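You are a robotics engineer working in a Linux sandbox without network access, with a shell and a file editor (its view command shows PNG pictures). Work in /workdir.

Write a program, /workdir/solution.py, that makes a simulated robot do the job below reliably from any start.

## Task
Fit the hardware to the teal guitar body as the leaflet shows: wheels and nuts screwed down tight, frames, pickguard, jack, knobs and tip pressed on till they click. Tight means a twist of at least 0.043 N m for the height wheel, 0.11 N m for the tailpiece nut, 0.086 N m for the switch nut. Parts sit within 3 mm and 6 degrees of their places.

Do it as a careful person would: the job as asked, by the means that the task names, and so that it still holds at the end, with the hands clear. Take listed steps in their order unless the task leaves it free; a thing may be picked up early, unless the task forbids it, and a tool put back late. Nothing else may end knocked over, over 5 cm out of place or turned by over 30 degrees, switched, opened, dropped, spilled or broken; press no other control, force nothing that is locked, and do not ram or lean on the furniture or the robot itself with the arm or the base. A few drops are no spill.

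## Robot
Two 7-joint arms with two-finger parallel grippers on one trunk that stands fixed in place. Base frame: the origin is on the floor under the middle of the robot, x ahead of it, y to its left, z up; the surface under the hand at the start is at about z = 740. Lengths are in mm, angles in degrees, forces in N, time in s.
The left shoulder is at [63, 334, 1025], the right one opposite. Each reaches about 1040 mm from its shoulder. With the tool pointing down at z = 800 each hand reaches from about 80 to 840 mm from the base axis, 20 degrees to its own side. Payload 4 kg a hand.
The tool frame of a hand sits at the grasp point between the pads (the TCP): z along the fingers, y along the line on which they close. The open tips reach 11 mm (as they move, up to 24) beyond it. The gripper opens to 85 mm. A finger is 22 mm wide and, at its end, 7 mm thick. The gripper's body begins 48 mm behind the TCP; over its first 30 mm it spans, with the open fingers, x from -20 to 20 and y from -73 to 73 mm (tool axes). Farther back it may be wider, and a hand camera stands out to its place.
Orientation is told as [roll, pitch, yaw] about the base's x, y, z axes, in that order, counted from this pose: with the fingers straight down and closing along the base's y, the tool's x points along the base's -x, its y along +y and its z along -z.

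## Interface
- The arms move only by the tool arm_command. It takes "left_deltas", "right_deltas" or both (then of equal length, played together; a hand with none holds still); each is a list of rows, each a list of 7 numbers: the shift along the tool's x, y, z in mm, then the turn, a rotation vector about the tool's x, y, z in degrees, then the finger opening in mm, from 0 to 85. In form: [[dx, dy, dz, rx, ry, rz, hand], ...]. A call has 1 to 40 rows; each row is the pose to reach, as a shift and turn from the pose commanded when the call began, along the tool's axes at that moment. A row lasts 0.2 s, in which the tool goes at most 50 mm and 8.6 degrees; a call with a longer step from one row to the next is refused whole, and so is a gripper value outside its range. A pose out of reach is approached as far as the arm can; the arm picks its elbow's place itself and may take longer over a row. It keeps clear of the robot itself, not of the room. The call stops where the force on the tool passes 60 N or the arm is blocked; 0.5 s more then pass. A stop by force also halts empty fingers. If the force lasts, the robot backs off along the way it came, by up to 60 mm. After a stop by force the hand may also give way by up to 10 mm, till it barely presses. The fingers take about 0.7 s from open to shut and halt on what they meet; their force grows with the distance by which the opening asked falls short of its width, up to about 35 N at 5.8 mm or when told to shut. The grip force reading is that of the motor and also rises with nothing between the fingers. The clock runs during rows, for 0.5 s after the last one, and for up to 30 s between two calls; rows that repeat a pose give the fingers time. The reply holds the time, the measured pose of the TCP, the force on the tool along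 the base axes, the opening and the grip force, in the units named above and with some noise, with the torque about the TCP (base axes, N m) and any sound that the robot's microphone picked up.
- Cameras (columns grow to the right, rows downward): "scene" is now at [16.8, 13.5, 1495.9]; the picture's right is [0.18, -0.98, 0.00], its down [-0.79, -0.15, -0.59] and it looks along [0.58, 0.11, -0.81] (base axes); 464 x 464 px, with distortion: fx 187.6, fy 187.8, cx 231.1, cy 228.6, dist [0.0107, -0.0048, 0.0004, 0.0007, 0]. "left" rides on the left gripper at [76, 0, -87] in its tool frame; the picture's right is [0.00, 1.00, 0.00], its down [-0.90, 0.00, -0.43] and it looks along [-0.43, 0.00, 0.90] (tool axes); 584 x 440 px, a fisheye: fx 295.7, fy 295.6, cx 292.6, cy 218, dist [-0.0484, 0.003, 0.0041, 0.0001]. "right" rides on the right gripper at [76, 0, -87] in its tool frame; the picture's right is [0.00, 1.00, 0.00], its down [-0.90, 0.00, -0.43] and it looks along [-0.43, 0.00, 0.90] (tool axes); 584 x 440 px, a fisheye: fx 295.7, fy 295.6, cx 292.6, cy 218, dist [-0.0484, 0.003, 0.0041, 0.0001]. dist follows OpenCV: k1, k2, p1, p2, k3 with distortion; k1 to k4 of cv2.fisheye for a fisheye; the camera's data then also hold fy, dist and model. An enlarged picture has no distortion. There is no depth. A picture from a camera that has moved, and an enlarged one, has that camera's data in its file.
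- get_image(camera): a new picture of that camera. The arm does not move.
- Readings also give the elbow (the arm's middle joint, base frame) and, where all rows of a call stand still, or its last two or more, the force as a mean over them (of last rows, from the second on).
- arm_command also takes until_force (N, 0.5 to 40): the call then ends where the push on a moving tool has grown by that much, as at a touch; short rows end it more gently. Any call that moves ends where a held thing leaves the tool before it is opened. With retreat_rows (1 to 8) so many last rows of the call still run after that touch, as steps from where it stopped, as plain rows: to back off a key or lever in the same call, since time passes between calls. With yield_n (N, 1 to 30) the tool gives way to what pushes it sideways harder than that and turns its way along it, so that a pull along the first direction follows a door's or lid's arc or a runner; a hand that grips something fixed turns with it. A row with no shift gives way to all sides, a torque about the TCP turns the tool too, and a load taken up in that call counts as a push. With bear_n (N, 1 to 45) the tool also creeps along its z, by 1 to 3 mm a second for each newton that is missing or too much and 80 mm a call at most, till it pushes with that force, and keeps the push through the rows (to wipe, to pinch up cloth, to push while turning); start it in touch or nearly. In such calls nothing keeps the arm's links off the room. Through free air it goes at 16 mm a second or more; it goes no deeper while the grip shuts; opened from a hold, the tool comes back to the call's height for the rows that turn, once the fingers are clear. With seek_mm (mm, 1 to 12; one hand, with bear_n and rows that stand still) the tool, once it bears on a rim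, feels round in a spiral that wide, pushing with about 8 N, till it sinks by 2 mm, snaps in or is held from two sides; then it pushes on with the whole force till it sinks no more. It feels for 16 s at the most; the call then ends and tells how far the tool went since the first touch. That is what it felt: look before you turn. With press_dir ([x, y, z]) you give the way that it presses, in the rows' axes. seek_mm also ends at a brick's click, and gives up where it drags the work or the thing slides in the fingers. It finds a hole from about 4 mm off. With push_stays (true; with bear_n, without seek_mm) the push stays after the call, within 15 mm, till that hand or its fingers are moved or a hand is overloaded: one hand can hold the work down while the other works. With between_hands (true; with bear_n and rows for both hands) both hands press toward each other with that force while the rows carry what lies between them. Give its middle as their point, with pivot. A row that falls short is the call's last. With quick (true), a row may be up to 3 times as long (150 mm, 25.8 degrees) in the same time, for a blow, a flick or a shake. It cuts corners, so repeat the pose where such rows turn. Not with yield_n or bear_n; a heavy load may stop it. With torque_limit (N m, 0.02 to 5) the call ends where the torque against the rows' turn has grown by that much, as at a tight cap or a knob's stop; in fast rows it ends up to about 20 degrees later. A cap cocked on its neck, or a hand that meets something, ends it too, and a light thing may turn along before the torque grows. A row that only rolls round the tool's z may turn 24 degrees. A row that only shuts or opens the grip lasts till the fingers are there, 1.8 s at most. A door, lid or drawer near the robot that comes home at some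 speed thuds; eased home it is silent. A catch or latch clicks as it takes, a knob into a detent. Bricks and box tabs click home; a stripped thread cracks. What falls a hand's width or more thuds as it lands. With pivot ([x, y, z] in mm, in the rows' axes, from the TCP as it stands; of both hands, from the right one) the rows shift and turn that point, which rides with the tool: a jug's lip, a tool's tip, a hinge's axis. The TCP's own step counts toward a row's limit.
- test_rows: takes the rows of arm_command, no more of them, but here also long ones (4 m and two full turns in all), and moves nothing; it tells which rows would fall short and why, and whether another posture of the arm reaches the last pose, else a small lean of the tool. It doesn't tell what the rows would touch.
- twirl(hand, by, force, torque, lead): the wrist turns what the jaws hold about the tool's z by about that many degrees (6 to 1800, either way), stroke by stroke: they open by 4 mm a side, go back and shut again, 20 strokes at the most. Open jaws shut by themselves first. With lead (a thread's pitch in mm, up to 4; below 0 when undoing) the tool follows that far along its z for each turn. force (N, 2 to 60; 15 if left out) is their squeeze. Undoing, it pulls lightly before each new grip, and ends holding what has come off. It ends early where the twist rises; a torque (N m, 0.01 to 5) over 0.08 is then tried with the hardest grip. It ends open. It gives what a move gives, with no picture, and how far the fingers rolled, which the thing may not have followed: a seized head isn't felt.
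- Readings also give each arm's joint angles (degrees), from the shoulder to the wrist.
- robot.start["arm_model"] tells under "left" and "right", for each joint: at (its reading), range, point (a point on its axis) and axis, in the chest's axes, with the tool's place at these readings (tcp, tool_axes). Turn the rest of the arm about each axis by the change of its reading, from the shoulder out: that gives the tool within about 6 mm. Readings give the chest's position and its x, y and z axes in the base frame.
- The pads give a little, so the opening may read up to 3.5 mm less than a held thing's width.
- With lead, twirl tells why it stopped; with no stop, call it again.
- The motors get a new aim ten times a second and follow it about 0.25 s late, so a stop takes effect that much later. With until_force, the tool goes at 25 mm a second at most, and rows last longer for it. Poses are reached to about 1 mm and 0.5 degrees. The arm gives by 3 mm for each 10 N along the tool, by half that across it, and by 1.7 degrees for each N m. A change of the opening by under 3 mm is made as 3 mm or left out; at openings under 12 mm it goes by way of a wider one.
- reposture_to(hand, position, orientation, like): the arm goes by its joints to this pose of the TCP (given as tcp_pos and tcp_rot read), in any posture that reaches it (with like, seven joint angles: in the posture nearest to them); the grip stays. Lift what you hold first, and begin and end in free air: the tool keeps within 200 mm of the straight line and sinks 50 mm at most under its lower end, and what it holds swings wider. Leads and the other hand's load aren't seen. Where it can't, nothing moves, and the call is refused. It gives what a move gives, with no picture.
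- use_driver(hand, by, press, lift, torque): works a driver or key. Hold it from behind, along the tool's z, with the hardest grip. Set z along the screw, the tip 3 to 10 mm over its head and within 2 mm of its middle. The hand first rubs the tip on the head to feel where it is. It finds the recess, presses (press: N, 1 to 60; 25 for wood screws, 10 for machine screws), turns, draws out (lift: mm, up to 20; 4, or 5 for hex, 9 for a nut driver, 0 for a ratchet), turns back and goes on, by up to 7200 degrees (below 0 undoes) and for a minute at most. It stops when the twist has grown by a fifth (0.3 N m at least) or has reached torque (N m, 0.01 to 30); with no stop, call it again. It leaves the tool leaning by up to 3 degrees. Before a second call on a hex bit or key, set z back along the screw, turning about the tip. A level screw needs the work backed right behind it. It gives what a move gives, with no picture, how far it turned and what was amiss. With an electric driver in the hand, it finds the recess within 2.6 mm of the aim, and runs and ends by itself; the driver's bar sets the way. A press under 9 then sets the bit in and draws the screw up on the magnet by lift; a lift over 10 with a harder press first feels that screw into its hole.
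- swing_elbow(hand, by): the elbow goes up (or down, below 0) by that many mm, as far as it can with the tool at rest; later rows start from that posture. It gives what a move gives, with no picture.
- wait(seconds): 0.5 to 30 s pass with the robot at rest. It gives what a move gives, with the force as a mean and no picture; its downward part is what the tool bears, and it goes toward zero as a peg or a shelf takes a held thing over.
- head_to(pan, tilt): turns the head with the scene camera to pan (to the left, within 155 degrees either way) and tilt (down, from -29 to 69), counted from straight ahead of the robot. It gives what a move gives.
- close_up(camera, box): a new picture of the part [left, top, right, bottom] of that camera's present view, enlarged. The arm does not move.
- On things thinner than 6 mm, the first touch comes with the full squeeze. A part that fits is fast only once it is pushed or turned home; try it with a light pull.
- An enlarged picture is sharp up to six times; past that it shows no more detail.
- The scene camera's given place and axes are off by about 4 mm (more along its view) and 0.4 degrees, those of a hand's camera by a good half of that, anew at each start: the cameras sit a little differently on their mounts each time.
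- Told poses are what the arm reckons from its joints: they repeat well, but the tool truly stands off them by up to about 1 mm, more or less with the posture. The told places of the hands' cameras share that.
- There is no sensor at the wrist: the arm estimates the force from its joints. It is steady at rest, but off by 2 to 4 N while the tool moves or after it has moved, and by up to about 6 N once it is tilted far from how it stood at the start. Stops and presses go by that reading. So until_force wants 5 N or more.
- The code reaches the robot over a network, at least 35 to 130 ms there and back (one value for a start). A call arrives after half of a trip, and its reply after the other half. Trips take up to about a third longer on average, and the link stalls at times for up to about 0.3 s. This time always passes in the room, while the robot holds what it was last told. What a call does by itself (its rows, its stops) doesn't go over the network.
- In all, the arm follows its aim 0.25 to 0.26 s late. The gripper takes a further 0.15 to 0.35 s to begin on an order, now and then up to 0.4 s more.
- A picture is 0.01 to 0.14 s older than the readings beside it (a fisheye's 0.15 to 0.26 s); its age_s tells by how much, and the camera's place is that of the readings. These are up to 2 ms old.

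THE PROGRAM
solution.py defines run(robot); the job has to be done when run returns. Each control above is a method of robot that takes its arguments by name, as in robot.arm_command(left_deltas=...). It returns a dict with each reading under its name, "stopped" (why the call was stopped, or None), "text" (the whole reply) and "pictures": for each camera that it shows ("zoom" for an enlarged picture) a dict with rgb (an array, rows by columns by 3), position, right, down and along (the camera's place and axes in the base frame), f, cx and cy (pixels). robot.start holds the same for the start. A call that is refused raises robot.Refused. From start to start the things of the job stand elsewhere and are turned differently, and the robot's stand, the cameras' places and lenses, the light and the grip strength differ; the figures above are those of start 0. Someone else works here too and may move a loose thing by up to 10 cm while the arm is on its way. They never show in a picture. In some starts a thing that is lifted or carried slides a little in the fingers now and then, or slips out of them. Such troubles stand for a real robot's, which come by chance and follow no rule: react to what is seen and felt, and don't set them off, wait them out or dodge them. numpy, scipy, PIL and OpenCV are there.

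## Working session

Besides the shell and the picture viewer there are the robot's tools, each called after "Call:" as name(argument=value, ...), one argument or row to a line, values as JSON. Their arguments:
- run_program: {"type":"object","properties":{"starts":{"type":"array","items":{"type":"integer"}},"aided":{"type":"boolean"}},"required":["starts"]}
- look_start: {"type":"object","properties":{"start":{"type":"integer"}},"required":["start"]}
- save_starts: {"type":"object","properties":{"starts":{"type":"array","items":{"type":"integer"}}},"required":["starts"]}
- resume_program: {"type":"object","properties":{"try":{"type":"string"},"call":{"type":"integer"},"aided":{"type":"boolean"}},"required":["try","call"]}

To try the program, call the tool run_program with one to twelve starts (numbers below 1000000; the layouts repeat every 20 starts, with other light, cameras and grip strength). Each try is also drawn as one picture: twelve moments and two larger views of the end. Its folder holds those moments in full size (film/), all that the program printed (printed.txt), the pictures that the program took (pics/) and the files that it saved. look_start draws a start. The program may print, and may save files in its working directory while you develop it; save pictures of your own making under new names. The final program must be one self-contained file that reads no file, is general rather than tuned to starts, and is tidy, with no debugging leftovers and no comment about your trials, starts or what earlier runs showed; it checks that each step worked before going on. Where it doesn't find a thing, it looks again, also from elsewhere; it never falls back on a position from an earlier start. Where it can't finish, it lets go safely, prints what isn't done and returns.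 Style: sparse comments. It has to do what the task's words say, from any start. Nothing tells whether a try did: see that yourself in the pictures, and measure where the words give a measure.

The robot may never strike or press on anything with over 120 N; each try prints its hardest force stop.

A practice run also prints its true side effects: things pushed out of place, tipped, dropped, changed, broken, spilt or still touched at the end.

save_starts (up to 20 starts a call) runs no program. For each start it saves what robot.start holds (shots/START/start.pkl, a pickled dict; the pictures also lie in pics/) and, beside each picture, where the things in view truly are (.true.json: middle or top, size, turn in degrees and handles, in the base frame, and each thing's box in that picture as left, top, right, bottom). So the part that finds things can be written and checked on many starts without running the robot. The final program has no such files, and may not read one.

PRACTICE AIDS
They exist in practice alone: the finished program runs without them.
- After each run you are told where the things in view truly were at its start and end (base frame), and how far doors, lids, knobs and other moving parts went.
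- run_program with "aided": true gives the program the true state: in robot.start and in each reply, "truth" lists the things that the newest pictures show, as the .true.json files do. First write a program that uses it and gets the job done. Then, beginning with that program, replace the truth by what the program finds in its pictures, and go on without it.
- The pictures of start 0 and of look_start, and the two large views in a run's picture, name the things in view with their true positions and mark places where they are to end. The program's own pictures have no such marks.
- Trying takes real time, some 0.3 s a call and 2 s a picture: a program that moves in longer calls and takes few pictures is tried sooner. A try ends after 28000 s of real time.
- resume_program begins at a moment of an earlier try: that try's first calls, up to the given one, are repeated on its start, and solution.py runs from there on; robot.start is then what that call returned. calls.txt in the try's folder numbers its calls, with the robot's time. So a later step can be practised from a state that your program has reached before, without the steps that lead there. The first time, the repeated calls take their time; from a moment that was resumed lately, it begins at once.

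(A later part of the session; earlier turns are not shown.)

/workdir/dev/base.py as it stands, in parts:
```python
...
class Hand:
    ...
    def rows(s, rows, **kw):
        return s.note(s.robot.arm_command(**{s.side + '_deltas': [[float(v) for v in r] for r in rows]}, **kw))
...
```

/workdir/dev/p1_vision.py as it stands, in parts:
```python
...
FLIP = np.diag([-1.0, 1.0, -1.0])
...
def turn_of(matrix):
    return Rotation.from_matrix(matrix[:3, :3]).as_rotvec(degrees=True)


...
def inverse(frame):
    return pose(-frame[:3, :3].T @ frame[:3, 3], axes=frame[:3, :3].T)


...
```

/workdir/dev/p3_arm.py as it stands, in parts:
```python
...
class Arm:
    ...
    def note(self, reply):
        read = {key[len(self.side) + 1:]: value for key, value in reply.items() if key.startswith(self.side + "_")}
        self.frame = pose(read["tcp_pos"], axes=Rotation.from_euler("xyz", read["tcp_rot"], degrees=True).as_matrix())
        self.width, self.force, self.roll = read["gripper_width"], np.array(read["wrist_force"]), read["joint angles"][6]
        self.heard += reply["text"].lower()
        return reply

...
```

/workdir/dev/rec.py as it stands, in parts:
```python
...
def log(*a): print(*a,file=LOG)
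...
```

Call:
run_program(
  starts=[9,29,49,69],
  aided=true,
)

```text
start 9: the program ran to its end; ended at 115 s after 65 calls; force stops 0; side effects: none; picture: runs/010_start9/film.png
truly, at the start (base frame, mm): cream pickup middle [415.0, -266.0, 753.0], turned -179.0 degrees; black pickup middle [344.0, -254.0, 753.0], turned -176.0 degrees; guitar bridge middle [480.0, 604.0, 747.0], turned -7.0 degrees; tailpiece middle [357.0, 528.0, 748.0], turned -85.0 degrees; control plate middle [621.0, 502.0, 753.0], turned -60.0 degrees; switch ring middle [712.0, -207.0, 753.0], turned -109.0 degrees; pickup frame middle [490.0, -162.0, 744.0], turned -87.0 degrees; pickup frame middle [521.0, -246.0, 744.0], turned -60.0 degrees; height wheel middle [535.0, 591.0, 744.0], turned 116.0 degrees; tailpiece nut middle [486.0, 531.0, 747.0], turned -169.0 degrees; height wheel middle [363.0, 476.0, 744.0], turned -100.0 degrees; tailpiece nut middle [354.0, 438.0, 747.0], turned 107.0 degrees; gold dome knob middle [710.0, 544.0, 749.0], turned -86.0 degrees; gold dome knob middle [528.0, 407.0, 749.0], turned 31.0 degrees; gold dome knob middle [445.0, 454.0, 749.0], turned -117.0 degrees; gold dome knob middle [401.0, 428.0, 749.0], turned -146.0 degrees
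truly, at the end (base frame, mm): cream pickup middle [415.0, -266.0, 753.0], turned -179.0 degrees; black pickup middle [344.0, -254.0, 753.0], turned -176.0 degrees; guitar bridge middle [480.0, 604.0, 747.0], turned -7.0 degrees; tailpiece middle [499.0, 182.0, 798.0], turned -90.0 degrees; control plate middle [621.0, 502.0, 753.0], turned -60.0 degrees; switch ring middle [712.0, -207.0, 753.0], turned -109.0 degrees; pickup frame middle [521.0, -246.0, 744.0], turned -60.0 degrees; height wheel middle [535.0, 591.0, 744.0], turned 116.0 degrees; tailpiece nut middle [457.0, 182.0, 810.0], turned 100.0 degrees; height wheel middle [363.0, 476.0, 744.0], turned -100.0 degrees; tailpiece nut middle [354.0, 438.0, 747.0], turned 107.0 degrees; gold dome knob middle [710.0, 544.0, 749.0], turned -86.0 degrees; gold dome knob middle [528.0, 407.0, 749.0], turned 31.0 degrees; gold dome knob middle [445.0, 454.0, 749.0], turned -117.0 degrees; gold dome knob middle [401.0, 428.0, 749.0], turned -146.0 degrees; switch nut middle [335.0, -320.0, 744.0], turned 13.0 degrees

start 29: the program ran to its end; ended at 235 s after 92 calls; force stops 0; side effects: none; picture: runs/010_start29/film.png
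truly, at the start (base frame, mm): cream pickup middle [415.0, -266.0, 753.0], turned -179.0 degrees; black pickup middle [345.0, -253.0, 753.0], turned -176.0 degrees; guitar bridge middle [479.0, 604.0, 747.0], turned -7.0 degrees; tailpiece middle [357.0, 528.0, 748.0], turned -85.0 degrees; control plate middle [621.0, 502.0, 753.0], turned -60.0 degrees; switch ring middle [712.0, -206.0, 753.0], turned -109.0 degrees; pickup frame middle [490.0, -162.0, 744.0], turned -87.0 degrees; pickup frame middle [521.0, -245.0, 744.0], turned -60.0 degrees; height wheel middle [535.0, 591.0, 744.0], turned 116.0 degrees; tailpiece nut middle [486.0, 531.0, 747.0], turned -169.0 degrees; height wheel middle [363.0, 476.0, 744.0], turned -100.0 degrees; tailpiece nut middle [354.0, 438.0, 747.0], turned 107.0 degrees; gold dome knob middle [710.0, 544.0, 749.0], turned -86.0 degrees; gold dome knob middle [528.0, 408.0, 749.0], turned 31.0 degrees; gold dome knob middle [445.0, 454.0, 749.0], turned -117.0 degrees; gold dome knob middle [401.0, 429.0, 749.0], turned -146.0 degrees
truly, at the end (base frame, mm): cream pickup middle [415.0, -266.0, 753.0], turned -179.0 degrees; black pickup middle [345.0, -253.0, 753.0], turned -176.0 degrees; guitar bridge middle [479.0, 604.0, 747.0], turned -7.0 degrees; tailpiece middle [357.0, 528.0, 748.0], turned -85.0 degrees; control plate middle [395.0, 208.0, 788.0], turned -90.0 degrees; switch ring middle [712.0, -206.0, 753.0], turned -109.0 degrees; pickup frame middle [521.0, -245.0, 744.0], turned -60.0 degrees; height wheel middle [461.0, 132.0, 793.0], turned -147.0 degrees; tailpiece nut middle [486.0, 531.0, 747.0], turned -169.0 degrees; height wheel middle [363.0, 476.0, 744.0], turned -100.0 degrees; tailpiece nut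 middle [354.0, 438.0, 747.0], turned 107.0 degrees; gold dome knob middle [395.0, 142.0, 799.0], turned -89.0 degrees; gold dome knob middle [528.0, 408.0, 749.0], turned 31.0 degrees; gold dome knob middle [445.0, 454.0, 749.0], turned -117.0 degrees; gold dome knob middle [401.0, 429.0, 749.0], turned -146.0 degrees; switch nut middle [335.0, -320.0, 744.0], turned 13.0 degrees

start 49: the program crashed; ended at 80 s after 58 calls; force stops 0; side effects: none; picture: runs/010_start49/film.png
truly, at the start (base frame, mm): cream pickup middle [415.0, -266.0, 753.0], turned -179.0 degrees; black pickup middle [344.0, -254.0, 753.0], turned -176.0 degrees; guitar bridge middle [480.0, 604.0, 747.0], turned -7.0 degrees; tailpiece middle [357.0, 528.0, 748.0], turned -85.0 degrees; control plate middle [621.0, 502.0, 753.0], turned -60.0 degrees; switch ring middle [712.0, -207.0, 753.0], turned -109.0 degrees; pickup frame middle [490.0, -162.0, 744.0], turned -87.0 degrees; pickup frame middle [521.0, -246.0, 744.0], turned -60.0 degrees; height wheel middle [535.0, 591.0, 744.0], turned 116.0 degrees; tailpiece nut middle [486.0, 531.0, 747.0], turned -169.0 degrees; height wheel middle [363.0, 476.0, 744.0], turned -100.0 degrees; tailpiece nut middle [354.0, 438.0, 747.0], turned 107.0 degrees; gold dome knob middle [710.0, 544.0, 749.0], turned -86.0 degrees; gold dome knob middle [528.0, 407.0, 749.0], turned 31.0 degrees; gold dome knob middle [445.0, 454.0, 749.0], turned -117.0 degrees; gold dome knob middle [401.0, 428.0, 749.0], turned -146.0 degrees
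truly, at the end (base frame, mm): cream pickup middle [498.0, 82.0, 788.0], turned 90.0 degrees; black pickup middle [344.0, -254.0, 753.0], turned -176.0 degrees; guitar bridge middle [480.0, 604.0, 747.0], turned -7.0 degrees; tailpiece middle [357.0, 528.0, 748.0], turned -85.0 degrees; control plate middle [621.0, 502.0, 753.0], turned -60.0 degrees; pickup frame middle [498.0, 82.0, 791.0], turned -90.0 degrees; pickup frame middle [521.0, -246.0, 744.0], turned -60.0 degrees; height wheel middle [535.0, 591.0, 744.0], turned 116.0 degrees; tailpiece nut middle [486.0, 531.0, 747.0], turned -169.0 degrees; height wheel middle [363.0, 476.0, 744.0], turned -100.0 degrees; tailpiece nut middle [354.0, 438.0, 747.0], turned 107.0 degrees; gold dome knob middle [528.0, 407.0, 749.0], turned 31.0 degrees; gold dome knob middle [445.0, 454.0, 749.0], turned -117.0 degrees; gold dome knob middle [401.0, 428.0, 749.0], turned -146.0 degrees; switch nut middle [335.0, -320.0, 744.0], turned 13.0 degrees; switch tip middle [461.0, -329.0, 749.0], turned 28.0 degrees
Traceback (most recent call last):
  File "solution.py", line 671, in run
    h=get(a,'pickup frame'); place(a,FRAME,h,at,0,13,0); bear(a,12,h,at); bear(a,28,h,at); leave(a,FRAME,at)
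                                                                                           ~~~~~^^^^^^^^^^^^
  File "solution.py", line 639, in leave
    a.fingers(k.width+8); a.move(raised(a.frame,50),step=15); a.rest()
                          ~~~~~~^^^^^^^^^^^^^^^^^^^^^^^^^^^^
  File "solution.py", line 491, in move
    self.follow(between(self.frame, goal, step) + [goal], opening)
    ~~~~~~~~~~~^^^^^^^^^^^^^^^^^^^^^^^^^^^^^^^^^^^^^^^^^^^^^^^^^^^
  File "solution.py", line 487, in follow
    raise Setback(f"the {self.side} arm fell short ({reply['stopped'] or 'out of reach'})")
<run_path>.Setback: the right arm fell short (out of reach)

start 69: the program crashed; ended at 44 s after 33 calls; force stops 0; side effects: none; picture: runs/010_start69/film.png
truly, at the start (base frame, mm): cream pickup middle [415.0, -266.0, 753.0], turned -179.0 degrees; black pickup middle [345.0, -253.0, 753.0], turned -176.0 degrees; guitar bridge middle [479.0, 604.0, 747.0], turned -7.0 degrees; tailpiece middle [357.0, 528.0, 748.0], turned -85.0 degrees; control plate middle [621.0, 502.0, 753.0], turned -60.0 degrees; switch ring middle [712.0, -206.0, 753.0], turned -109.0 degrees; pickup frame middle [490.0, -162.0, 744.0], turned -87.0 degrees; pickup frame middle [521.0, -245.0, 744.0], turned -60.0 degrees; height wheel middle [535.0, 591.0, 744.0], turned 116.0 degrees; tailpiece nut middle [486.0, 531.0, 747.0], turned -169.0 degrees; height wheel middle [363.0, 476.0, 744.0], turned -100.0 degrees; tailpiece nut middle [354.0, 438.0, 747.0], turned 107.0 degrees; gold dome knob middle [710.0, 544.0, 749.0], turned -86.0 degrees; gold dome knob middle [528.0, 408.0, 749.0], turned 31.0 degrees; gold dome knob middle [445.0, 454.0, 749.0], turned -117.0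 degrees; gold dome knob middle [401.0, 429.0, 749.0], turned -146.0 degrees
truly, at the end (base frame, mm): cream pickup middle [415.0, -266.0, 753.0], turned -179.0 degrees; black pickup middle [345.0, -253.0, 753.0], turned -176.0 degrees; guitar bridge middle [479.0, 604.0, 747.0], turned -7.0 degrees; tailpiece middle [357.0, 528.0, 748.0], turned -85.0 degrees; control plate middle [621.0, 502.0, 753.0], turned -60.0 degrees; switch ring middle [586.0, -15.0, 788.0], turned -18.0 degrees; pickup frame middle [490.0, -162.0, 744.0], turned -87.0 degrees; pickup frame middle [521.0, -245.0, 744.0], turned -60.0 degrees; height wheel middle [535.0, 591.0, 744.0], turned 116.0 degrees; tailpiece nut middle [486.0, 531.0, 747.0], turned -169.0 degrees; height wheel middle [363.0, 476.0, 744.0], turned -100.0 degrees; tailpiece nut middle [354.0, 438.0, 747.0], turned 107.0 degrees; gold dome knob middle [710.0, 544.0, 749.0], turned -86.0 degrees; gold dome knob middle [528.0, 408.0, 749.0], turned 31.0 degrees; gold dome knob middle [445.0, 454.0, 749.0], turned -117.0 degrees; gold dome knob middle [401.0, 429.0, 749.0], turned -146.0 degrees
Traceback (most recent call last):
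  File "solution.py", line 676, in run
    h=get(a,'switch nut'); place(a,SWITCH_NUT,h,at,0,24,2); bear(a,6,h,at)
  File "solution.py", line 655, in get
    t=[t for n,t in TRUTH.values() if t['name']==name and t['centre'][2]<765 and not any(norm(np.subtract(t['centre'],u))<15 for u in used)][0]; used.append(t['centre'])
      ~~~~~~~~~~~~~~~~~~~~~~~~~~~~~~~~~~~~~~~~~~~~~~~~~~~~~~~~~~~~~~~~~~~~~~~~~~~~~~~~~~~~~~~~~~~~~~~~~~~~~~~~~~~~~~~~~~~~~~~~~~~~~~~~~~~~~~^^^
IndexError: list index out of range
```

```bash
cd /workdir/runs; sed -n '11,200p' 010_start9/log.txt | cut -c1-420
```

```text
  #15 27.7 l  4r w34 > 357.5 527.8 773.1 | 0.1 -0.1 -174.8 F 0.8 0.2 1.2 Mz 0.09 w 34.3 0.1 q7 30.0
  #16 28.6 l  2r w34 > 357.2 528.5 765.8 | 0.1 0.0 -174.8 F 0.4 -0.6 1.1 Mz 0.17 w 34.3 0.0 q7 30.1
  #17 29.6 l  2r w34 > 357.1 527.5 765.6 | -0.3 0.2 -174.3 F 0.4 0.1 -0.2 Mz 0.14 w 34.3 0.0 q7 29.5
  #18 30.7 l  2r w34 > 356.4 528.2 765.4 | 0.2 -0.2 -174.8 F -0.1 0.6 -0.5 Mz 0.06 w 34.3 0.0 q7 30.1
  #19 31.6 l  2r w34 > 357.9 528.3 765.3 | -0.3 0.2 -174.8 F 0.0 0.3 0.2 Mz 0.05 w 34.3 0.1 q7 29.8
  #20 32.6 l  2r w34 > 356.6 528.2 765.8 | 0.2 -0.1 -174.3 F -0.3 0.1 -0.3 Mz 0.0 w 34.3 0.2 q7 29.8
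  #21 34.3 l  3r w0 > 356.5 528.2 765.9 | 0.1 -0.2 -174.3 F -0.3 0.3 -0.2 Mz 0.0 w 20.0 33.9 q7 29.8
  #22 35.7 l  4r w0 > 356.8 528.1 826.0 | 0.1 -0.1 -174.3 F 0.4 0.7 -2.3 Mz -0.11 w 20.0 33.3 q7 29.4
HELD tailpiece 0.49 [ -0.65   0.   -25.84] [  0.31   0.16 179.65] -> [ -0.29   0.3  -25.76] [ -0.23   1.43 179.7 ]
  #24 39.3 l  14r w0 > 491.8 181.7 867.3 | 1.1 0.0 179.7 F 1.0 0.1 0.2 Mz -0.03 w 20.0 34.4 q7 -19.5
  #25 40.3 l wait seconds=0.5 > 492.0 182.1 867.5 | 1.1 0.0 179.7 F 1.0 0.0 0.2 Mz -0.01 w 20.0 33.3 q7 -19.5
BODY 0.79 0.66 [498.73 132.42 786.86] [ 0.07  0.03 -0.06] [498.78 182.42 786.92]
  #27 42.3 l  4r w0 > 498.2 183.2 834.8 | 0.7 0.4 -179.7 F 0.0 -0.9 1.7 Mz -0.02 w 20.0 34.3 q7 -20.3
  #28 43.2 l  2r w0 > 498.0 183.2 834.6 | 0.7 0.3 -179.8 F 0.0 -0.9 1.7 Mz -0.02 w 20.0 33.5 q7 -20.3
  #29 44.2 l  2r w0 > 498.9 182.7 834.4 | 1.1 0.1 -179.8 F 0.0 -0.5 0.9 Mz 0.06 w 20.0 33.6 q7 -19.7
  #30 45.1 l  2r w0 > 498.8 182.9 834.8 | 0.8 -0.4 -179.8 F 0.1 -0.3 0.3 Mz 0.03 w 20.0 33.5 q7 -19.8
  #31 46.1 l  2r w0 > 498.4 183.2 835.0 | 0.7 0.3 -179.7 F -0.2 -0.9 -0.3 Mz -0.05 w 20.0 33.9 q7 -20.2
  #32 49.8 l  15r w0 until_force=7 > 498.5 182.7 816.0 | 0.7 0.2 -179.8 F 0.3 -0.3 2.9 Mz 0.13 w 20.0 34.0 q7 -20.3 stopped in row 15 (left hand): the force on the tool changed by as much as was asked; the commanded pose now lies on the row's line, as far along as the tool got
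FOOT touch [ 0.09 -0.33  3.33]
  #33 52.0 l  8r w0 bear_n=8 > 498.6 182.7 815.8 | 0.6 0.0 -179.8 F -0.5 0.1 6.8 Mz 0.1 w 20.0 33.9 q7 -20.3
FOOT bear8 [ 0.1  -0.29  3.13]
  #34 53.9 l  3r w28 > 498.7 182.7 815.8 | 0.6 0.0 -179.8 F 0.3 -0.2 2.2 Mz 0.12 w 28.4 0.1 q7 -20.3
  #35 55.5 l  5r w28 > 498.2 183.6 862.9 | 0.9 0.4 -179.7 F 0.1 0.1 -0.8 Mz -0.14 w 28.4 0.1 q7 -19.9
  #36 56.5 l wait seconds=0.5 > 498.4 183.6 863.0 | 0.9 0.4 -179.7 F 0.3 0.1 -0.9 Mz -0.14 w 28.4 0.1 q7 -19.9
TRUTH [('tailpiece', [0.2, 49.6, 11.1], [790.0, 806.0], 0, -90.0)]
  #38 60.5 l  15r w32 > 485.5 531.0 845.3 | -0.2 0.1 -89.7 F 0.9 0.6 0.1 Mz 0.03 w 32.3 0.1 q7 -50.6
  #39 61.6 l wait seconds=0.5 > 485.6 531.2 845.4 | -0.2 0.1 -89.8 F 0.9 0.6 0.1 Mz 0.03 w 32.3 0.0 q7 -50.5
PICK tailpiece nut 0.57 0.72 [-0.63  0.33  0.03] [ 0. -0. -0.]
  #41 63.6 l  4r w32 > 485.7 531.4 777.7 | 0.1 -0.2 -90.3 F -0.3 -0.2 1.6 Mz 0.11 w 32.3 0.0 q7 -46.9
  #42 64.6 l  2r w32 > 486.6 531.4 770.5 | -0.4 0.1 -89.8 F -0.8 0.1 2.5 Mz 0.04 w 32.3 0.0 q7 -47.6
  #43 65.5 l  2r w32 > 486.2 532.5 770.3 | 0.4 0.2 -89.8 F -0.2 -0.3 1.3 Mz 0.04 w 32.3 0.1 q7 -47.1
  #44 66.5 l  2r w32 > 485.8 531.9 770.3 | 0.1 -0.2 -90.3 F 0.2 0.3 0.9 Mz 0.09 w 32.3 0.1 q7 -46.6
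  #45 67.4 l  2r w32 > 486.8 531.1 769.0 | -0.3 0.1 -89.8 F 0.7 0.0 0.8 Mz 0.09 w 32.3 0.1 q7 -47.6
  #46 68.4 l  2r w32 > 485.5 531.8 770.1 | 0.1 -0.2 -90.3 F 1.1 -0.1 0.1 Mz 0.06 w 32.3 0.1 q7 -46.6
  #47 70.1 l  3r w0 > 485.5 531.8 770.3 | 0.1 -0.2 -90.3 F 0.9 -0.1 0.4 Mz 0.04 w 18.0 34.3 q7 -46.6
  #48 71.5 l  4r w0 > 486.3 531.3 831.2 | 0.1 -0.1 -90.3 F -0.1 0.0 -2.0 Mz -0.13 w 18.0 33.6 q7 -49.0
HELD tailpiece nut 0.74 [  0.01   0.   -30.27] [-0.08  0.21 11.3 ] -> [  0.62  -0.07 -30.15] [-0.22  0.49 11.3 ]
  #50 77.2 l  22r w0 > 504.1 323.3 884.4 | -0.5 0.0 115.8 F 0.7 2.3 -0.2 Mz 0.07 w 18.0 33.6 q7 51.9
  #51 81.1 l  17r w0 > 456.4 183.0 871.8 | 0.4 -0.2 -0.1 F 1.4 -0.5 1.8 Mz 0.04 w 18.0 33.9 q7 127.3
  #52 82.2 l wait seconds=0.5 > 456.5 183.2 871.8 | 0.3 -0.1 0.0 F 1.4 -0.6 1.8 Mz 0.04 w 18.0 33.7 q7 127.3
BODY 0.64 0.56 [497.95 131.77 787.28] [-0.17 -0.01 -0.12] [457.06 181.86 787.13]
  #54 84.6 l  4r w0 > 456.4 181.6 839.3 | 0.1 -0.5 -0.1 F 0.1 0.3 1.2 Mz 0.03 w 18.0 34.2 q7 124.3
  #55 85.6 l  2r w0 > 456.5 181.7 839.5 | 0.1 -0.5 0.0 F 0.1 0.2 1.2 Mz 0.02 w 18.0 33.5 q7 124.3
  #56 86.5 l  2r w0 > 455.5 182.2 839.3 | 0.1 -0.5 -0.6 F 0.5 -0.3 0.5 Mz 0.04 w 18.0 33.8 q7 124.6
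  #57 87.5 l  2r w0 > 456.4 181.6 839.5 | 0.1 -0.5 0.0 F 0.0 0.2 -0.4 Mz 0.06 w 18.0 33.9 q7 124.2
  #58 88.4 l  2r w0 > 456.4 181.7 839.6 | 0.1 -0.5 -0.1 F 0.0 0.1 -0.4 Mz 0.06 w 18.0 34.1 q7 124.2
  #59 90.5 l  12r w0 until_force=7 > 456.9 181.9 833.6 | 0.1 -0.6 0.0 F -0.1 0.1 0.8 Mz 0.16 w 18.0 33.1 q7 123.7 stopped in row 7 (left hand): the force on the tool changed by as much as was asked; the commanded pose now lies on the row's line, as far along as the tool got
FOOT touch [ 0.78 -0.02 16.33]
  #60 92.6 l  8r w0 bear_n=6 > 456.8 182.0 833.6 | 0.1 -0.7 0.0 F 0.7 -0.3 4.4 Mz 0.18 w 18.0 34.0 q7 123.6
FOOT bear6 [ 0.73  0.08 16.34]
  #61 110.7 l twirl by=180 lead=1.25 torque=0.14 force=20 > 456.7 182.0 833.1 | -0.1 -1.0 -0.4 F 0.8 0.4 0.1 Mz -0.05 w 27.5 0.1 q7 123.1 fingers rolled: 180.0 strokes: 2
FOOT twirl [ 0.79 -0.03 15.84]
  #62 111.8 l  3r w26 > 456.7 182.0 833.1 | -0.1 -1.0 -0.4 F 0.8 0.5 0.1 Mz -0.03 w 27.5 0.1 q7 123.1
  #63 113.4 l  5r w26 > 456.6 182.3 883.6 | -0.1 -1.0 -0.3 F 1.0 0.5 -0.7 Mz -0.12 w 27.5 0.1 q7 127.4
  #64 114.5 l wait seconds=0.5 > 456.5 182.2 883.3 | -0.1 -1.0 -0.3 F 0.9 0.4 -0.8 Mz -0.12 w 27.5 0.1 q7 127.4
TRUTH [('tailpiece nut', [-41.1, 50.1, 22.9], [803.0, 817.0], 0, 100.0)]
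```

View /workdir/runs/010_start9/sheet0.png

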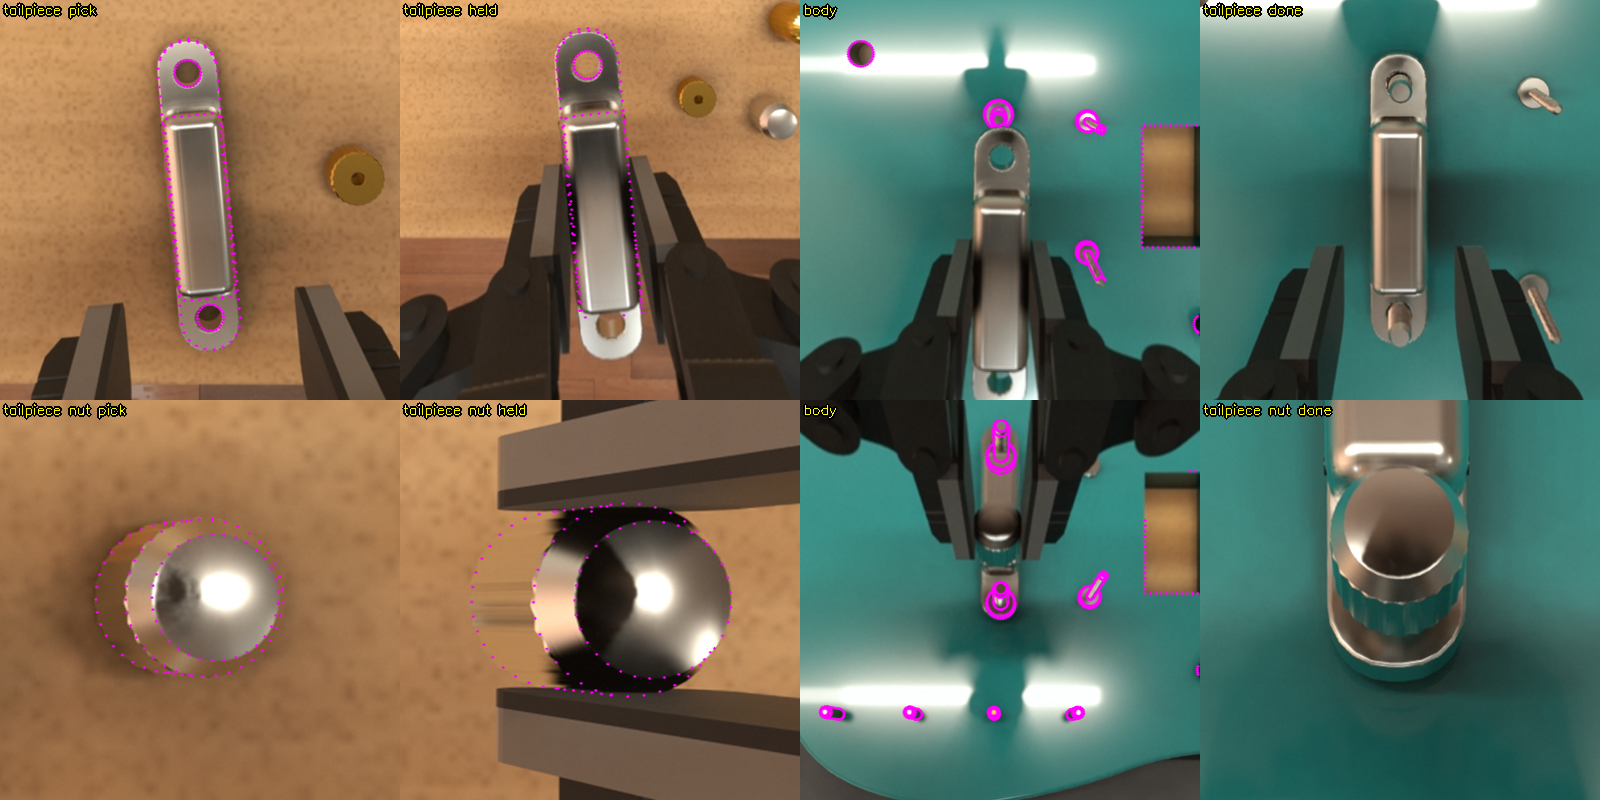

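```bash
cd /workdir/runs; sed -n '14,22p' 010_start9/calls.txt | cut -c1-300; f(){ grep -E 'PICK|HELD|BODY|FOOT|TRUTH|until|bear|twirl' $1 | sed -e 's/the force on the tool changed by as much as was asked; the commanded pose now lies on the row.s line, as far along as the tool got/TOUCH/' | cut -c1-520; }; f 010_start29/log.txt; f 010_start49/log.txt; tail -3 010_start49/log.txt;  f 010_start69/log.txt
```

```text
14 26.1 s close_up
15 27.7 s arm_command
16 28.6 s arm_command
17 29.6 s arm_command
18 30.7 s arm_command
19 31.6 s arm_command
20 32.6 s arm_command
21 34.3 s arm_command
22 35.7 s arm_command
PICK height wheel 0.86 0.88 [0.41 0.79 0.01] [ 0. -0. -0.]
HELD height wheel 0.8 [ -0.01   0.   -25.29] [  0.09   0.06 -64.1 ] -> [  0.12  -0.03 -25.18] [ -0.22  -0.25 -64.1 ]
BODY 0.76 0.7 [497.53 131.76 787.48] [-0.09  0.01  0.11] [460.53 131.69 787.49]
  #32 53.5 l  20r w0 until_force=7 > 461.0 131.9 816.8 | 0.0 0.2 -0.3 F -1.2 -1.1 1.7 Mz 0.22 w 17.5 40.5 q7 117.9 stopped in row 18 (left hand): TOUCH
FOOT touch [0.51 0.17 4.13]
  #33 55.6 l  8r w0 bear_n=6 > 461.0 131.8 816.8 | 0.1 0.1 -0.3 F -1.0 -1.3 7.1 Mz 0.23 w 17.5 40.5 q7 117.7
FOOT bear6 [0.55 0.11 4.13]
  #34 86.7 l twirl by=360 lead=0.7 torque=0.06 > 461.0 131.6 816.9 | 0.7 -0.2 0.2 F -0.7 0.7 1.6 Mz 0.29 w 26.2 0.0 q7 116.4 fingers rolled: 360.0 strokes: 3
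FOOT twirl [0.68 0.18 4.23]
  #35 151.3 l twirl by=720 lead=0.7 torque=0.06 > 460.3 130.9 815.9 | 0.9 -0.7 62.9 F -1.4 -0.2 -0.8 Mz 0.12 w 26.2 0.1 q7 66.0 fingers rolled: 684.0 strokes: 6 stopped: the twist at the wrist rose to the torque asked for
FOOT twirl [-0.36 -0.25  3.24]
TRUTH [('height wheel', [-36.5, 0.3, 5.5], [789.0, 797.0], 0, -147.0)]
PICK control plate 0.87 0.77 [1.4  0.04 0.12] [-0.   -0.   -0.01]
HELD control plate 0.74 [ -0.1    0.   -20.68] [   0.16   -0.16 -179.81] -> [  0.45  -0.35 -20.77] [  3.13   0.57 179.9 ]
BODY 0.7 0.53 [497.67 131.54 787.75] [-0.02  0.02 -0.  ] [394.68 207.04 787.75]
  #60 184.9 l  13r w0 until_force=7 > 394.4 205.8 811.5 | 0.7 -2.2 89.9 F 0.1 -0.3 2.5 Mz 0.2 w 31.9 40.4 q7 45.3 stopped in row 13 (left hand): TOUCH
FOOT touch [-0.18  0.01  3.01]
TRUTH [('control plate', [-102.7, 76.5, 0.2], [787.0, 789.0], 0, -90.0)]
PICK knob 0.66 0.8 [ 0.14 -1.32  0.01] [-0.  0.  0.]
HELD knob 0.68 [  0.01   0.   -28.39] [-0.16 -0.15 94.3 ] -> [  0.38   0.33 -28.48] [-0.31  0.18 94.3 ]
BODY 0.73 0.6 [497.39 131.91 787.27] [0.25 0.13 0.06] [394.38 141.31 787.53]
  #86 225.6 l  13r w0 until_force=7 > 394.0 141.8 826.5 | 0.2 0.5 -90.0 F -1.3 0.6 0.4 Mz 0.27 w 18.6 40.5 q7 -106.0 stopped in row 8 (left hand): TOUCH
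FOOT touch [ 0.02  0.4  10.48]
  #87 227.8 l  8r w0 bear_n=12 > 394.5 140.7 817.1 | 0.3 0.3 -90.1 F -1.6 -2.5 11.6 Mz 0.29 w 18.6 41.0 q7 -105.3
FOOT bear12 [ 0.59 -0.84  1.09]
  #88 229.9 l  8r w0 bear_n=28 > 394.5 140.7 814.1 | 0.3 0.3 -90.0 F -3.0 0.4 27.1 Mz 0.21 w 18.6 40.3 q7 -105.0 heard: snap
FOOT bear28 [ 0.6  -0.85 -1.91]
TRUTH [('gold dome knob', [-102.4, 10.2, 11.5], [790.0, 809.0], 0, -89.0)]
PICK cream pickup 0.83 0.87 [-0.45 -0.28  0.13] [ 0.   -0.    0.07]
HELD cream pickup 0.77 [  0.09   0.   -38.97] [ 0.2  -0.2   0.27] -> [  0.15   0.12 -38.96] [ 0.51 -0.41  0.35]
BODY 0.76 0.77 [498.06 132.16 787.41] [ 0.   -0.16  0.22] [498.26  82.16 787.41]
  #29 39.6 r  14r w0 until_force=7 > 498.0 82.6 814.1 | -0.3 0.2 179.9 F -0.4 0.7 0.4 Mz -0.19 w 35.5 36.8 q7 -21.9 stopped in row 14 (right hand): TOUCH
FOOT touch [ -0.3    0.53 -12.27]
TRUTH [('cream pickup', [-0.3, -49.2, 0.6], [775.0, 800.0], 0, 90.0)]
PICK pickup frame 0.79 0.85 [-0.17  0.08  0.13] [-0.    0.    0.34]
HELD pickup frame 0.85 [  0.14   0.   -23.87] [  -0.16    0.16 -179.86] -> [  0.29  -0.12 -23.62] [  -0.51    1.32 -179.95]
BODY 0.79 0.75 [498.09 132.09 787.25] [ 0.01 -0.1   0.23] [498.3   82.09 787.23]
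  #54 72.5 r  14r w0 until_force=7 > 498.4 81.6 812.5 | -1.2 -0.1 -179.8 F -0.3 0.6 0.0 Mz -0.07 w 46.0 36.6 q7 -21.0 stopped in row 14 (right hand): TOUCH
FOOT touch [-0.23  0.13  1.66]
  #55 74.6 r  8r w0 bear_n=12 > 498.7 82.0 812.0 | -1.2 0.0 -179.8 F -3.8 -2.1 12.2 Mz -0.1 w 46.0 36.7 q7 -21.0
FOOT bear12 [0.12 0.53 1.16]
  #56 76.8 r  8r w0 bear_n=28 > 498.4 81.6 809.7 | -1.3 0.1 -179.9 F -8.2 -5.1 28.2 Mz -0.25 w 46.0 36.2 q7 -21.0 heard: snap
FOOT bear28 [-0.15  0.17 -1.14]
FOOT bear28 [-0.15  0.17 -1.14]
  #57 78.6 r  3r w54 > 498.4 81.6 809.7 | -1.1 0.1 -179.9 F -0.9 1.0 0.0 Mz -0.22 w 55.0 0.0 q7 -21.2
  #58 80.2 r  5r w54 > 498.9 82.2 842.1 | -1.1 0.1 -179.9 F -0.6 1.7 -0.5 Mz -0.19 w 55.0 0.1 q7 -22.6
PICK switch ring 0.82 0.65 [ 0.38 -0.6  -0.  ] [-0. -0. -0.]
HELD switch ring 0.68 [  0.1   0.  -21. ] [ 0.07 -0.45 71.  ] -> [  0.2   -0.12 -20.84] [-0.41 -1.49 71.  ]
BODY 0.71 0.79 [497.26 131.79 787.59] [ 0.11 -0.04  0.23] [585.86 -14.85 787.36]
  #29 40.1 r  19r w0 until_force=7 > 586.1 -14.1 810.5 | -0.6 1.1 0.3 F -0.3 -1.3 1.4 Mz 0.07 w 34.0 44.6 q7 149.4 stopped in row 19 (right hand): TOUCH
FOOT touch [0.05 0.42 2.29]
TRUTH [('switch ring', [88.1, -147.1, 0.6], [787.0, 789.0], 0, -18.0)]
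```

```bash
cd /workdir/dev
cat > e6.py <<'EOF'
def run(robot):
    a=Arm(robot,'right')
    def d(*rows):
        f=a.frame; r=robot.arm_command(right_deltas=[[*x,85] for x in rows]); a.note(r); m=inverse(f)@a.frame
        log(np.array(rows[-1],float),len(rows),'->',FLIP@m[:3,3],FLIP@turn_of(m))
    for x in (0.2,0.2,0.2,0.2,0.2,0.4,0.4,0.7,1.3,1.7,2.4,-0.3,-0.3,-0.7,-1.4,-2.6,5.5,-5.5): d((x,0,0,0,0,0))
    for x in (0.1,0.1,0.1,0.2,0.3,0.7,1.2,-0.2,-0.7,-1.3): d((0,0,0,x,0,0))
    for x in (0.3,0.3,-0.6,0.5): d((x,x,20,0,0,0)); d((0,0,-20,0,0,0))
    rng=np.random.default_rng(0)
    for i in range(10): v=np.r_[rng.uniform(-8,8,3),rng.uniform(-2,2,3)].round(1); d(v,v)
    for i in range(6): v=np.r_[rng.uniform(-8,8,3),0,0,0].round(1); d(v,v,v,v,v,v)
    log(robot.arm_command(right_deltas=[[0,0,0,0,0,0,85]])['text'])
EOF
cat p1_vision.py p2_models.py p3_arm.py rec.py e6.py > ../solution.py
```

```text
(no output)
```

Call:
run_program(
  starts=[9],
  aided=true,
)

```text
start 9: the program ran to its end; ended at 48 s after 53 calls; force stops 0; side effects: none; picture: runs/011_start9/film.png
truly, at the start (base frame, mm): cream pickup middle [415.0, -266.0, 753.0], turned -179.0 degrees; black pickup middle [344.0, -254.0, 753.0], turned -176.0 degrees; guitar bridge middle [480.0, 604.0, 747.0], turned -7.0 degrees; tailpiece middle [357.0, 528.0, 748.0], turned -85.0 degrees; control plate middle [621.0, 502.0, 753.0], turned -60.0 degrees; switch ring middle [712.0, -207.0, 753.0], turned -109.0 degrees; pickup frame middle [490.0, -162.0, 744.0], turned -87.0 degrees; pickup frame middle [521.0, -246.0, 744.0], turned -60.0 degrees; height wheel middle [535.0, 591.0, 744.0], turned 116.0 degrees; tailpiece nut middle [486.0, 531.0, 747.0],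 turned -169.0 degrees; height wheel middle [363.0, 476.0, 744.0], turned -100.0 degrees; tailpiece nut middle [354.0, 438.0, 747.0], turned 107.0 degrees; gold dome knob middle [710.0, 544.0, 749.0], turned -86.0 degrees; gold dome knob middle [528.0, 407.0, 749.0], turned 31.0 degrees; gold dome knob middle [445.0, 454.0, 749.0], turned -117.0 degrees; gold dome knob middle [401.0, 428.0, 749.0], turned -146.0 degrees
truly, at the end (base frame, mm): cream pickup middle [415.0, -266.0, 753.0], turned -179.0 degrees; black pickup middle [344.0, -254.0, 753.0], turned -176.0 degrees; guitar bridge middle [480.0, 604.0, 747.0], turned -7.0 degrees; tailpiece middle [357.0, 528.0, 748.0], turned -85.0 degrees; control plate middle [621.0, 502.0, 753.0], turned -60.0 degrees; switch ring middle [712.0, -207.0, 753.0], turned -109.0 degrees; pickup frame middle [490.0, -162.0, 744.0], turned -87.0 degrees; pickup frame middle [521.0, -246.0, 744.0], turned -60.0 degrees; height wheel middle [535.0, 591.0, 744.0], turned 116.0 degrees; tailpiece nut middle [486.0, 531.0, 747.0], turned -169.0 degrees; height wheel middle [363.0, 476.0, 744.0], turned -100.0 degrees; tailpiece nut middle [354.0, 438.0, 747.0], turned 107.0 degrees; gold dome knob middle [710.0, 544.0, 749.0], turned -86.0 degrees; gold dome knob middle [528.0, 407.0, 749.0], turned 31.0 degrees; gold dome knob middle [445.0, 454.0, 749.0], turned -117.0 degrees; gold dome knob middle [401.0, 428.0, 749.0], turned -146.0 degrees
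```

```bash
cd /workdir/runs; cat 011*/log.txt
```

```text
[0.2 0.  0.  0.  0.  0. ] 1 -> [0. 0. 0.] [0. 0. 0.]
[0.2 0.  0.  0.  0.  0. ] 1 -> [0. 0. 0.] [0. 0. 0.]
[0.2 0.  0.  0.  0.  0. ] 1 -> [0. 0. 0.] [0. 0. 0.]
[0.2 0.  0.  0.  0.  0. ] 1 -> [ 1.1 -0.4  0.1] [0. 0. 0.]
[0.2 0.  0.  0.  0.  0. ] 1 -> [-0.1  0.   0. ] [0. 0. 0.]
[0.4 0.  0.  0.  0.  0. ] 1 -> [ 0.  -0.1  0. ] [0. 0. 0.]
[0.4 0.  0.  0.  0.  0. ] 1 -> [ 1.1  0.2 -0. ] [0. 0. 0.]
[0.7 0.  0.  0.  0.  0. ] 1 -> [-0.1  0.  -0.1] [0. 0. 0.]
[1.3 0.  0.  0.  0.  0. ] 1 -> [1.5 0.1 0.1] [0. 0. 0.]
[1.7 0.  0.  0.  0.  0. ] 1 -> [ 2.3  0.3 -0.1] [0. 0. 0.]
[2.4 0.  0.  0.  0.  0. ] 1 -> [ 2.  -0.2 -0.1] [0. 0. 0.]
[-0.3  0.   0.   0.   0.   0. ] 1 -> [-0.2  0.   0.1] [0. 0. 0.]
[-0.3  0.   0.   0.   0.   0. ] 1 -> [0. 0. 0.] [0. 0. 0.]
[-0.7  0.   0.   0.   0.   0. ] 1 -> [-1.3  0.1  0. ] [0. 0. 0.]
[-1.4  0.   0.   0.   0.   0. ] 1 -> [-1.   0.1  0.3] [0. 0. 0.]
[-2.6  0.   0.   0.   0.   0. ] 1 -> [-2.  -0.4 -0.3] [0. 0. 0.]
[5.5 0.  0.  0.  0.  0. ] 1 -> [5.2  0.1  0.09] [0. 0. 0.]
[-5.5  0.   0.   0.   0.   0. ] 1 -> [-5.7   0.4  -0.09] [0. 0. 0.]
[0.  0.  0.  0.1 0.  0. ] 1 -> [ 0.3 -0.2 -0. ] [0. 0. 0.]
[0.  0.  0.  0.1 0.  0. ] 1 -> [-0.1  0.  -0.1] [0. 0. 0.]
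[0.  0.  0.  0.1 0.  0. ] 1 -> [0.  0.  0.1] [0. 0. 0.]
[0.  0.  0.  0.2 0.  0. ] 1 -> [0.  0.2 0. ] [ 0.5 -0.1  0. ]
[0.  0.  0.  0.3 0.  0. ] 1 -> [ 0.  -0.1  0. ] [0. 0. 0.]
[0.  0.  0.  0.7 0.  0. ] 1 -> [-0.  -0.3 -0.3] [ 0.9  0.3 -0. ]
[0.  0.  0.  1.2 0.  0. ] 1 -> [-0.3   0.12  0.9 ] [ 1.3  -0.3   0.01]
[ 0.   0.   0.  -0.2  0.   0. ] 1 -> [-0.   -0.21 -0.19] [0. 0. 0.]
[ 0.   0.   0.  -0.7  0.   0. ] 1 -> [-0.    0.26 -0.81] [-0.9   0.2  -0.01]
[ 0.   0.   0.  -1.3  0.   0. ] 1 -> [0.2  0.13 1.  ] [-1.3 -0.2  0. ]
[ 0.3  0.3 20.   0.   0.   0. ] 1 -> [ 0.47  0.17 19.7 ] [0. 0. 0.]
[  0.   0. -20.   0.   0.   0.] 1 -> [ -0.07  -0.38 -20.5 ] [-0.1 -0.   0. ]
[ 0.3  0.3 20.   0.   0.   0. ] 1 -> [ 0.07  0.14 20.2 ] [ 0.1  0.  -0. ]
[  0.   0. -20.   0.   0.   0.] 1 -> [  0.33   0.82 -20.31] [-0.1 -0.   0. ]
[-0.6 -0.6 20.   0.   0.   0. ] 1 -> [-0.73 -0.85 20.91] [ 0.1  0.1 -0. ]
[  0.   0. -20.   0.   0.   0.] 1 -> [  0.06  -0.28 -20.4 ] [-0.1 -0.1  0. ]
[ 0.5  0.5 20.   0.   0.   0. ] 1 -> [ 0.17  0.14 20.  ] [ 0.2  0.  -0. ]
[  0.   0. -20.   0.   0.   0.] 1 -> [ -0.17   0.79 -20.01] [-0.2 -0.   0. ]
[ 2.2 -3.7 -7.3 -1.9  1.3  1.7] 2 -> [ 2.27 -3.95 -7.28] [-1.81  1.19  1.71]
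[ 1.7  3.7  0.7  1.7  1.3 -2. ] 2 -> [1.91 3.83 0.63] [ 1.66  1.42 -2.18]
[ 5.7 -7.5  3.7 -1.3  1.5  0.2] 2 -> [ 5.53 -7.34  3.46] [-1.42  1.5   0.41]
[-3.2 -1.2 -7.5 -1.5  0.7  0.6] 2 -> [-3.79 -1.75 -7.61] [-1.43  0.89  0.43]
[ 1.8 -1.9  8.   1.9  0.7  0.6] 2 -> [ 2.61 -1.79  8.17] [1.95 0.48 0.61]
[ 3.  -1.8 -5.8  0.9  0.1 -0.8] 2 -> [ 2.6  -1.87 -5.6 ] [ 1.07  0.4  -0.7 ]
[-0.2  6.2  6.9 -0.6  0.3 -0.7] 2 -> [0.23 6.25 6.91] [-0.84  0.3  -0.6 ]
[ 1.5 -2.6 -1.7  1.6 -1.1  0.5] 2 -> [ 1.37 -2.57 -2.39] [ 1.48 -1.2   0.2 ]
[-6.7  5.3  4.6 -1.   1.5 -1.8] 2 -> [-7.4   4.77  5.42] [-0.65  1.18 -1.61]
[-2.6 -5.6 -0.8  1.2 -1.1 -1.8] 2 -> [-2.43 -4.79 -1.24] [ 1.1  -0.62 -1.98]
[-1.5 -4.8 -6.5  0.   0.   0. ] 6 -> [-0.75 -4.31 -6.02] [0. 0. 0.]
[ 1.3 -3.2  2.8  0.   0.   0. ] 6 -> [ 1.21 -3.86  2.8 ] [0. 0. 0.]
[-4.8  7.1 -2.2  0.   0.   0. ] 6 -> [-4.89  6.94 -2.3 ] [0. 0. 0.]
[-6.3  2.1  6.8  0.   0.   0. ] 6 -> [-6.1   1.97  6.72] [0. 0. 0.]
[-1.   7.3 -0.   0.   0.   0. ] 6 -> [-0.97  7.86  0.26] [-0.01  0.    0.1 ]
[-1.2  1.9  7.9  0.   0.   0. ] 6 -> [-1.66  1.9   7.84] [ 0.01 -0.   -0.1 ]
t: 48.3
left_tcp_pos: [439.1, 447.8, 1042.7]
left_tcp_rot: [0.1, 0.0, -0.1]
left_wrist_force: [-0.8, 0.2, 0.8]
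left_mean force: [-0.75, 0.27, 0.77]
left_moment: [-0.1, -0.19, -0.06]
left_gripper_width: 85.1
left_grip_force: 0.0
left_joint angles: [19.0, 15.5, 47.6, 93.6, -11.6, 76.1, -149.6]
left_elbow: [173.0, 299.1, 1428.8]
right_tcp_pos: [380.9, -19.9, 1042.1]
right_tcp_rot: [-1.1, 5.4, 3.7]
right_wrist_force: [-0.4, -0.6, 0.3]
right_mean force: [-0.47, -0.55, 0.37]
right_moment: [0.16, 0.11, 0.04]
right_gripper_width: 85.1
right_grip_force: 0.0
right_joint angles: [38.8, 23.2, -5.1, 78.2, -0.6, 83.5, 140.3]
right_elbow: [191.9, -230.8, 1412.1]
right joints allow a turn about the tool's z of: [360.0, -40.0]
chest position: [0.1, -0.1, 1024.7]
chest axes: [[1.0, 0.0, 0.0], [0.0, 1.0, 0.0], [0.0, 0.0, 1.0]]
head pan, tilt: [11.1, 63.2]
```

```bash
cd /workdir/runs; tail -7 010_start29/log.txt | cut -c1-200; grep -A4 '#35' 010_start29/log.txt | cut -c1-200;  grep -A4 '#60' 010_start29/log.txt | cut -c1-150; ls 010_start49 010_start49/film
```

```text
FOOT bear12 [ 0.59 -0.84  1.09]
  #88 229.9 l  8r w0 bear_n=28 > 394.5 140.7 814.1 | 0.3 0.3 -90.0 F -3.0 0.4 27.1 Mz 0.21 w 18.6 40.3 q7 -105.0 heard: snap
FOOT bear28 [ 0.6  -0.85 -1.91]
  #89 231.9 l  3r w27 > 394.5 140.7 814.1 | 0.2 0.3 -90.0 F 2.0 0.4 0.9 Mz 0.17 w 27.4 0.0 q7 -105.0
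  #90 233.5 l  5r w27 > 394.0 142.7 853.0 | 0.2 0.2 -90.0 F 0.3 -0.5 0.7 Mz 0.0 w 27.4 0.1 q7 -107.0
  #91 234.6 l wait seconds=0.5 > 394.0 142.7 852.7 | 0.2 0.3 -90.0 F 0.3 -0.5 0.7 Mz 0.01 w 27.4 0.0 q7 -107.0
TRUTH [('gold dome knob', [-102.4, 10.2, 11.5], [790.0, 809.0], 0, -89.0)]
  #35 151.3 l twirl by=720 lead=0.7 torque=0.06 > 460.3 130.9 815.9 | 0.9 -0.7 62.9 F -1.4 -0.2 -0.8 Mz 0.12 w 26.2 0.1 q7 66.0 fingers rolled: 684.0 strokes: 6 stopped: the twist at the wrist rose to
FOOT twirl [-0.36 -0.25  3.24]
  #36 152.4 l  3r w25 > 460.3 130.9 815.9 | 0.9 -0.7 62.9 F -1.6 -0.2 -0.9 Mz 0.12 w 26.2 0.1 q7 66.0
  #37 154.0 l  5r w25 > 460.8 131.1 866.0 | 0.9 -0.7 62.9 F -2.2 -0.9 -1.1 Mz 0.13 w 26.2 0.0 q7 68.9
  #38 155.1 l wait seconds=0.5 > 460.7 131.0 865.7 | 0.9 -0.7 62.9 F -2.2 -0.9 -1.0 Mz 0.14 w 26.2 0.0 q7 68.9
  #60 184.9 l  13r w0 until_force=7 > 394.4 205.8 811.5 | 0.7 -2.2 89.9 F 0.1 -0.3 2.5 Mz 0.2 w 31.9 40.4 q7 45.3 stopped in row 13 (left hand): the f
FOOT touch [-0.18  0.01  3.01]
  #61 186.7 l  3r w40 > 394.4 205.8 811.5 | 0.7 -2.2 90.5 F -0.4 -1.1 2.6 Mz 0.29 w 40.7 0.1 q7 45.0
  #62 188.3 l  5r w40 > 394.7 205.7 861.4 | 0.6 -2.1 90.4 F -0.8 0.5 0.5 Mz 0.2 w 40.7 0.1 q7 49.4
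  #63 189.3 l wait seconds=0.5 > 394.7 205.6 861.2 | 0.7 -2.2 90.4 F -0.8 0.4 0.4 Mz 0.22 w 40.7 0.1 q7 49.4
010_start49:
calls.txt
film
film.png
log.txt
pics
printed.txt
sheet0.png
solution.py

010_start49/film:
00_0s.png
01_3s.png
02_15s.png
03_21s.png
04_29s.png
05_34s.png
06_47s.png
07_52s.png
08_58s.png
09_65s.png
10_79s.png
11_80s.png
```

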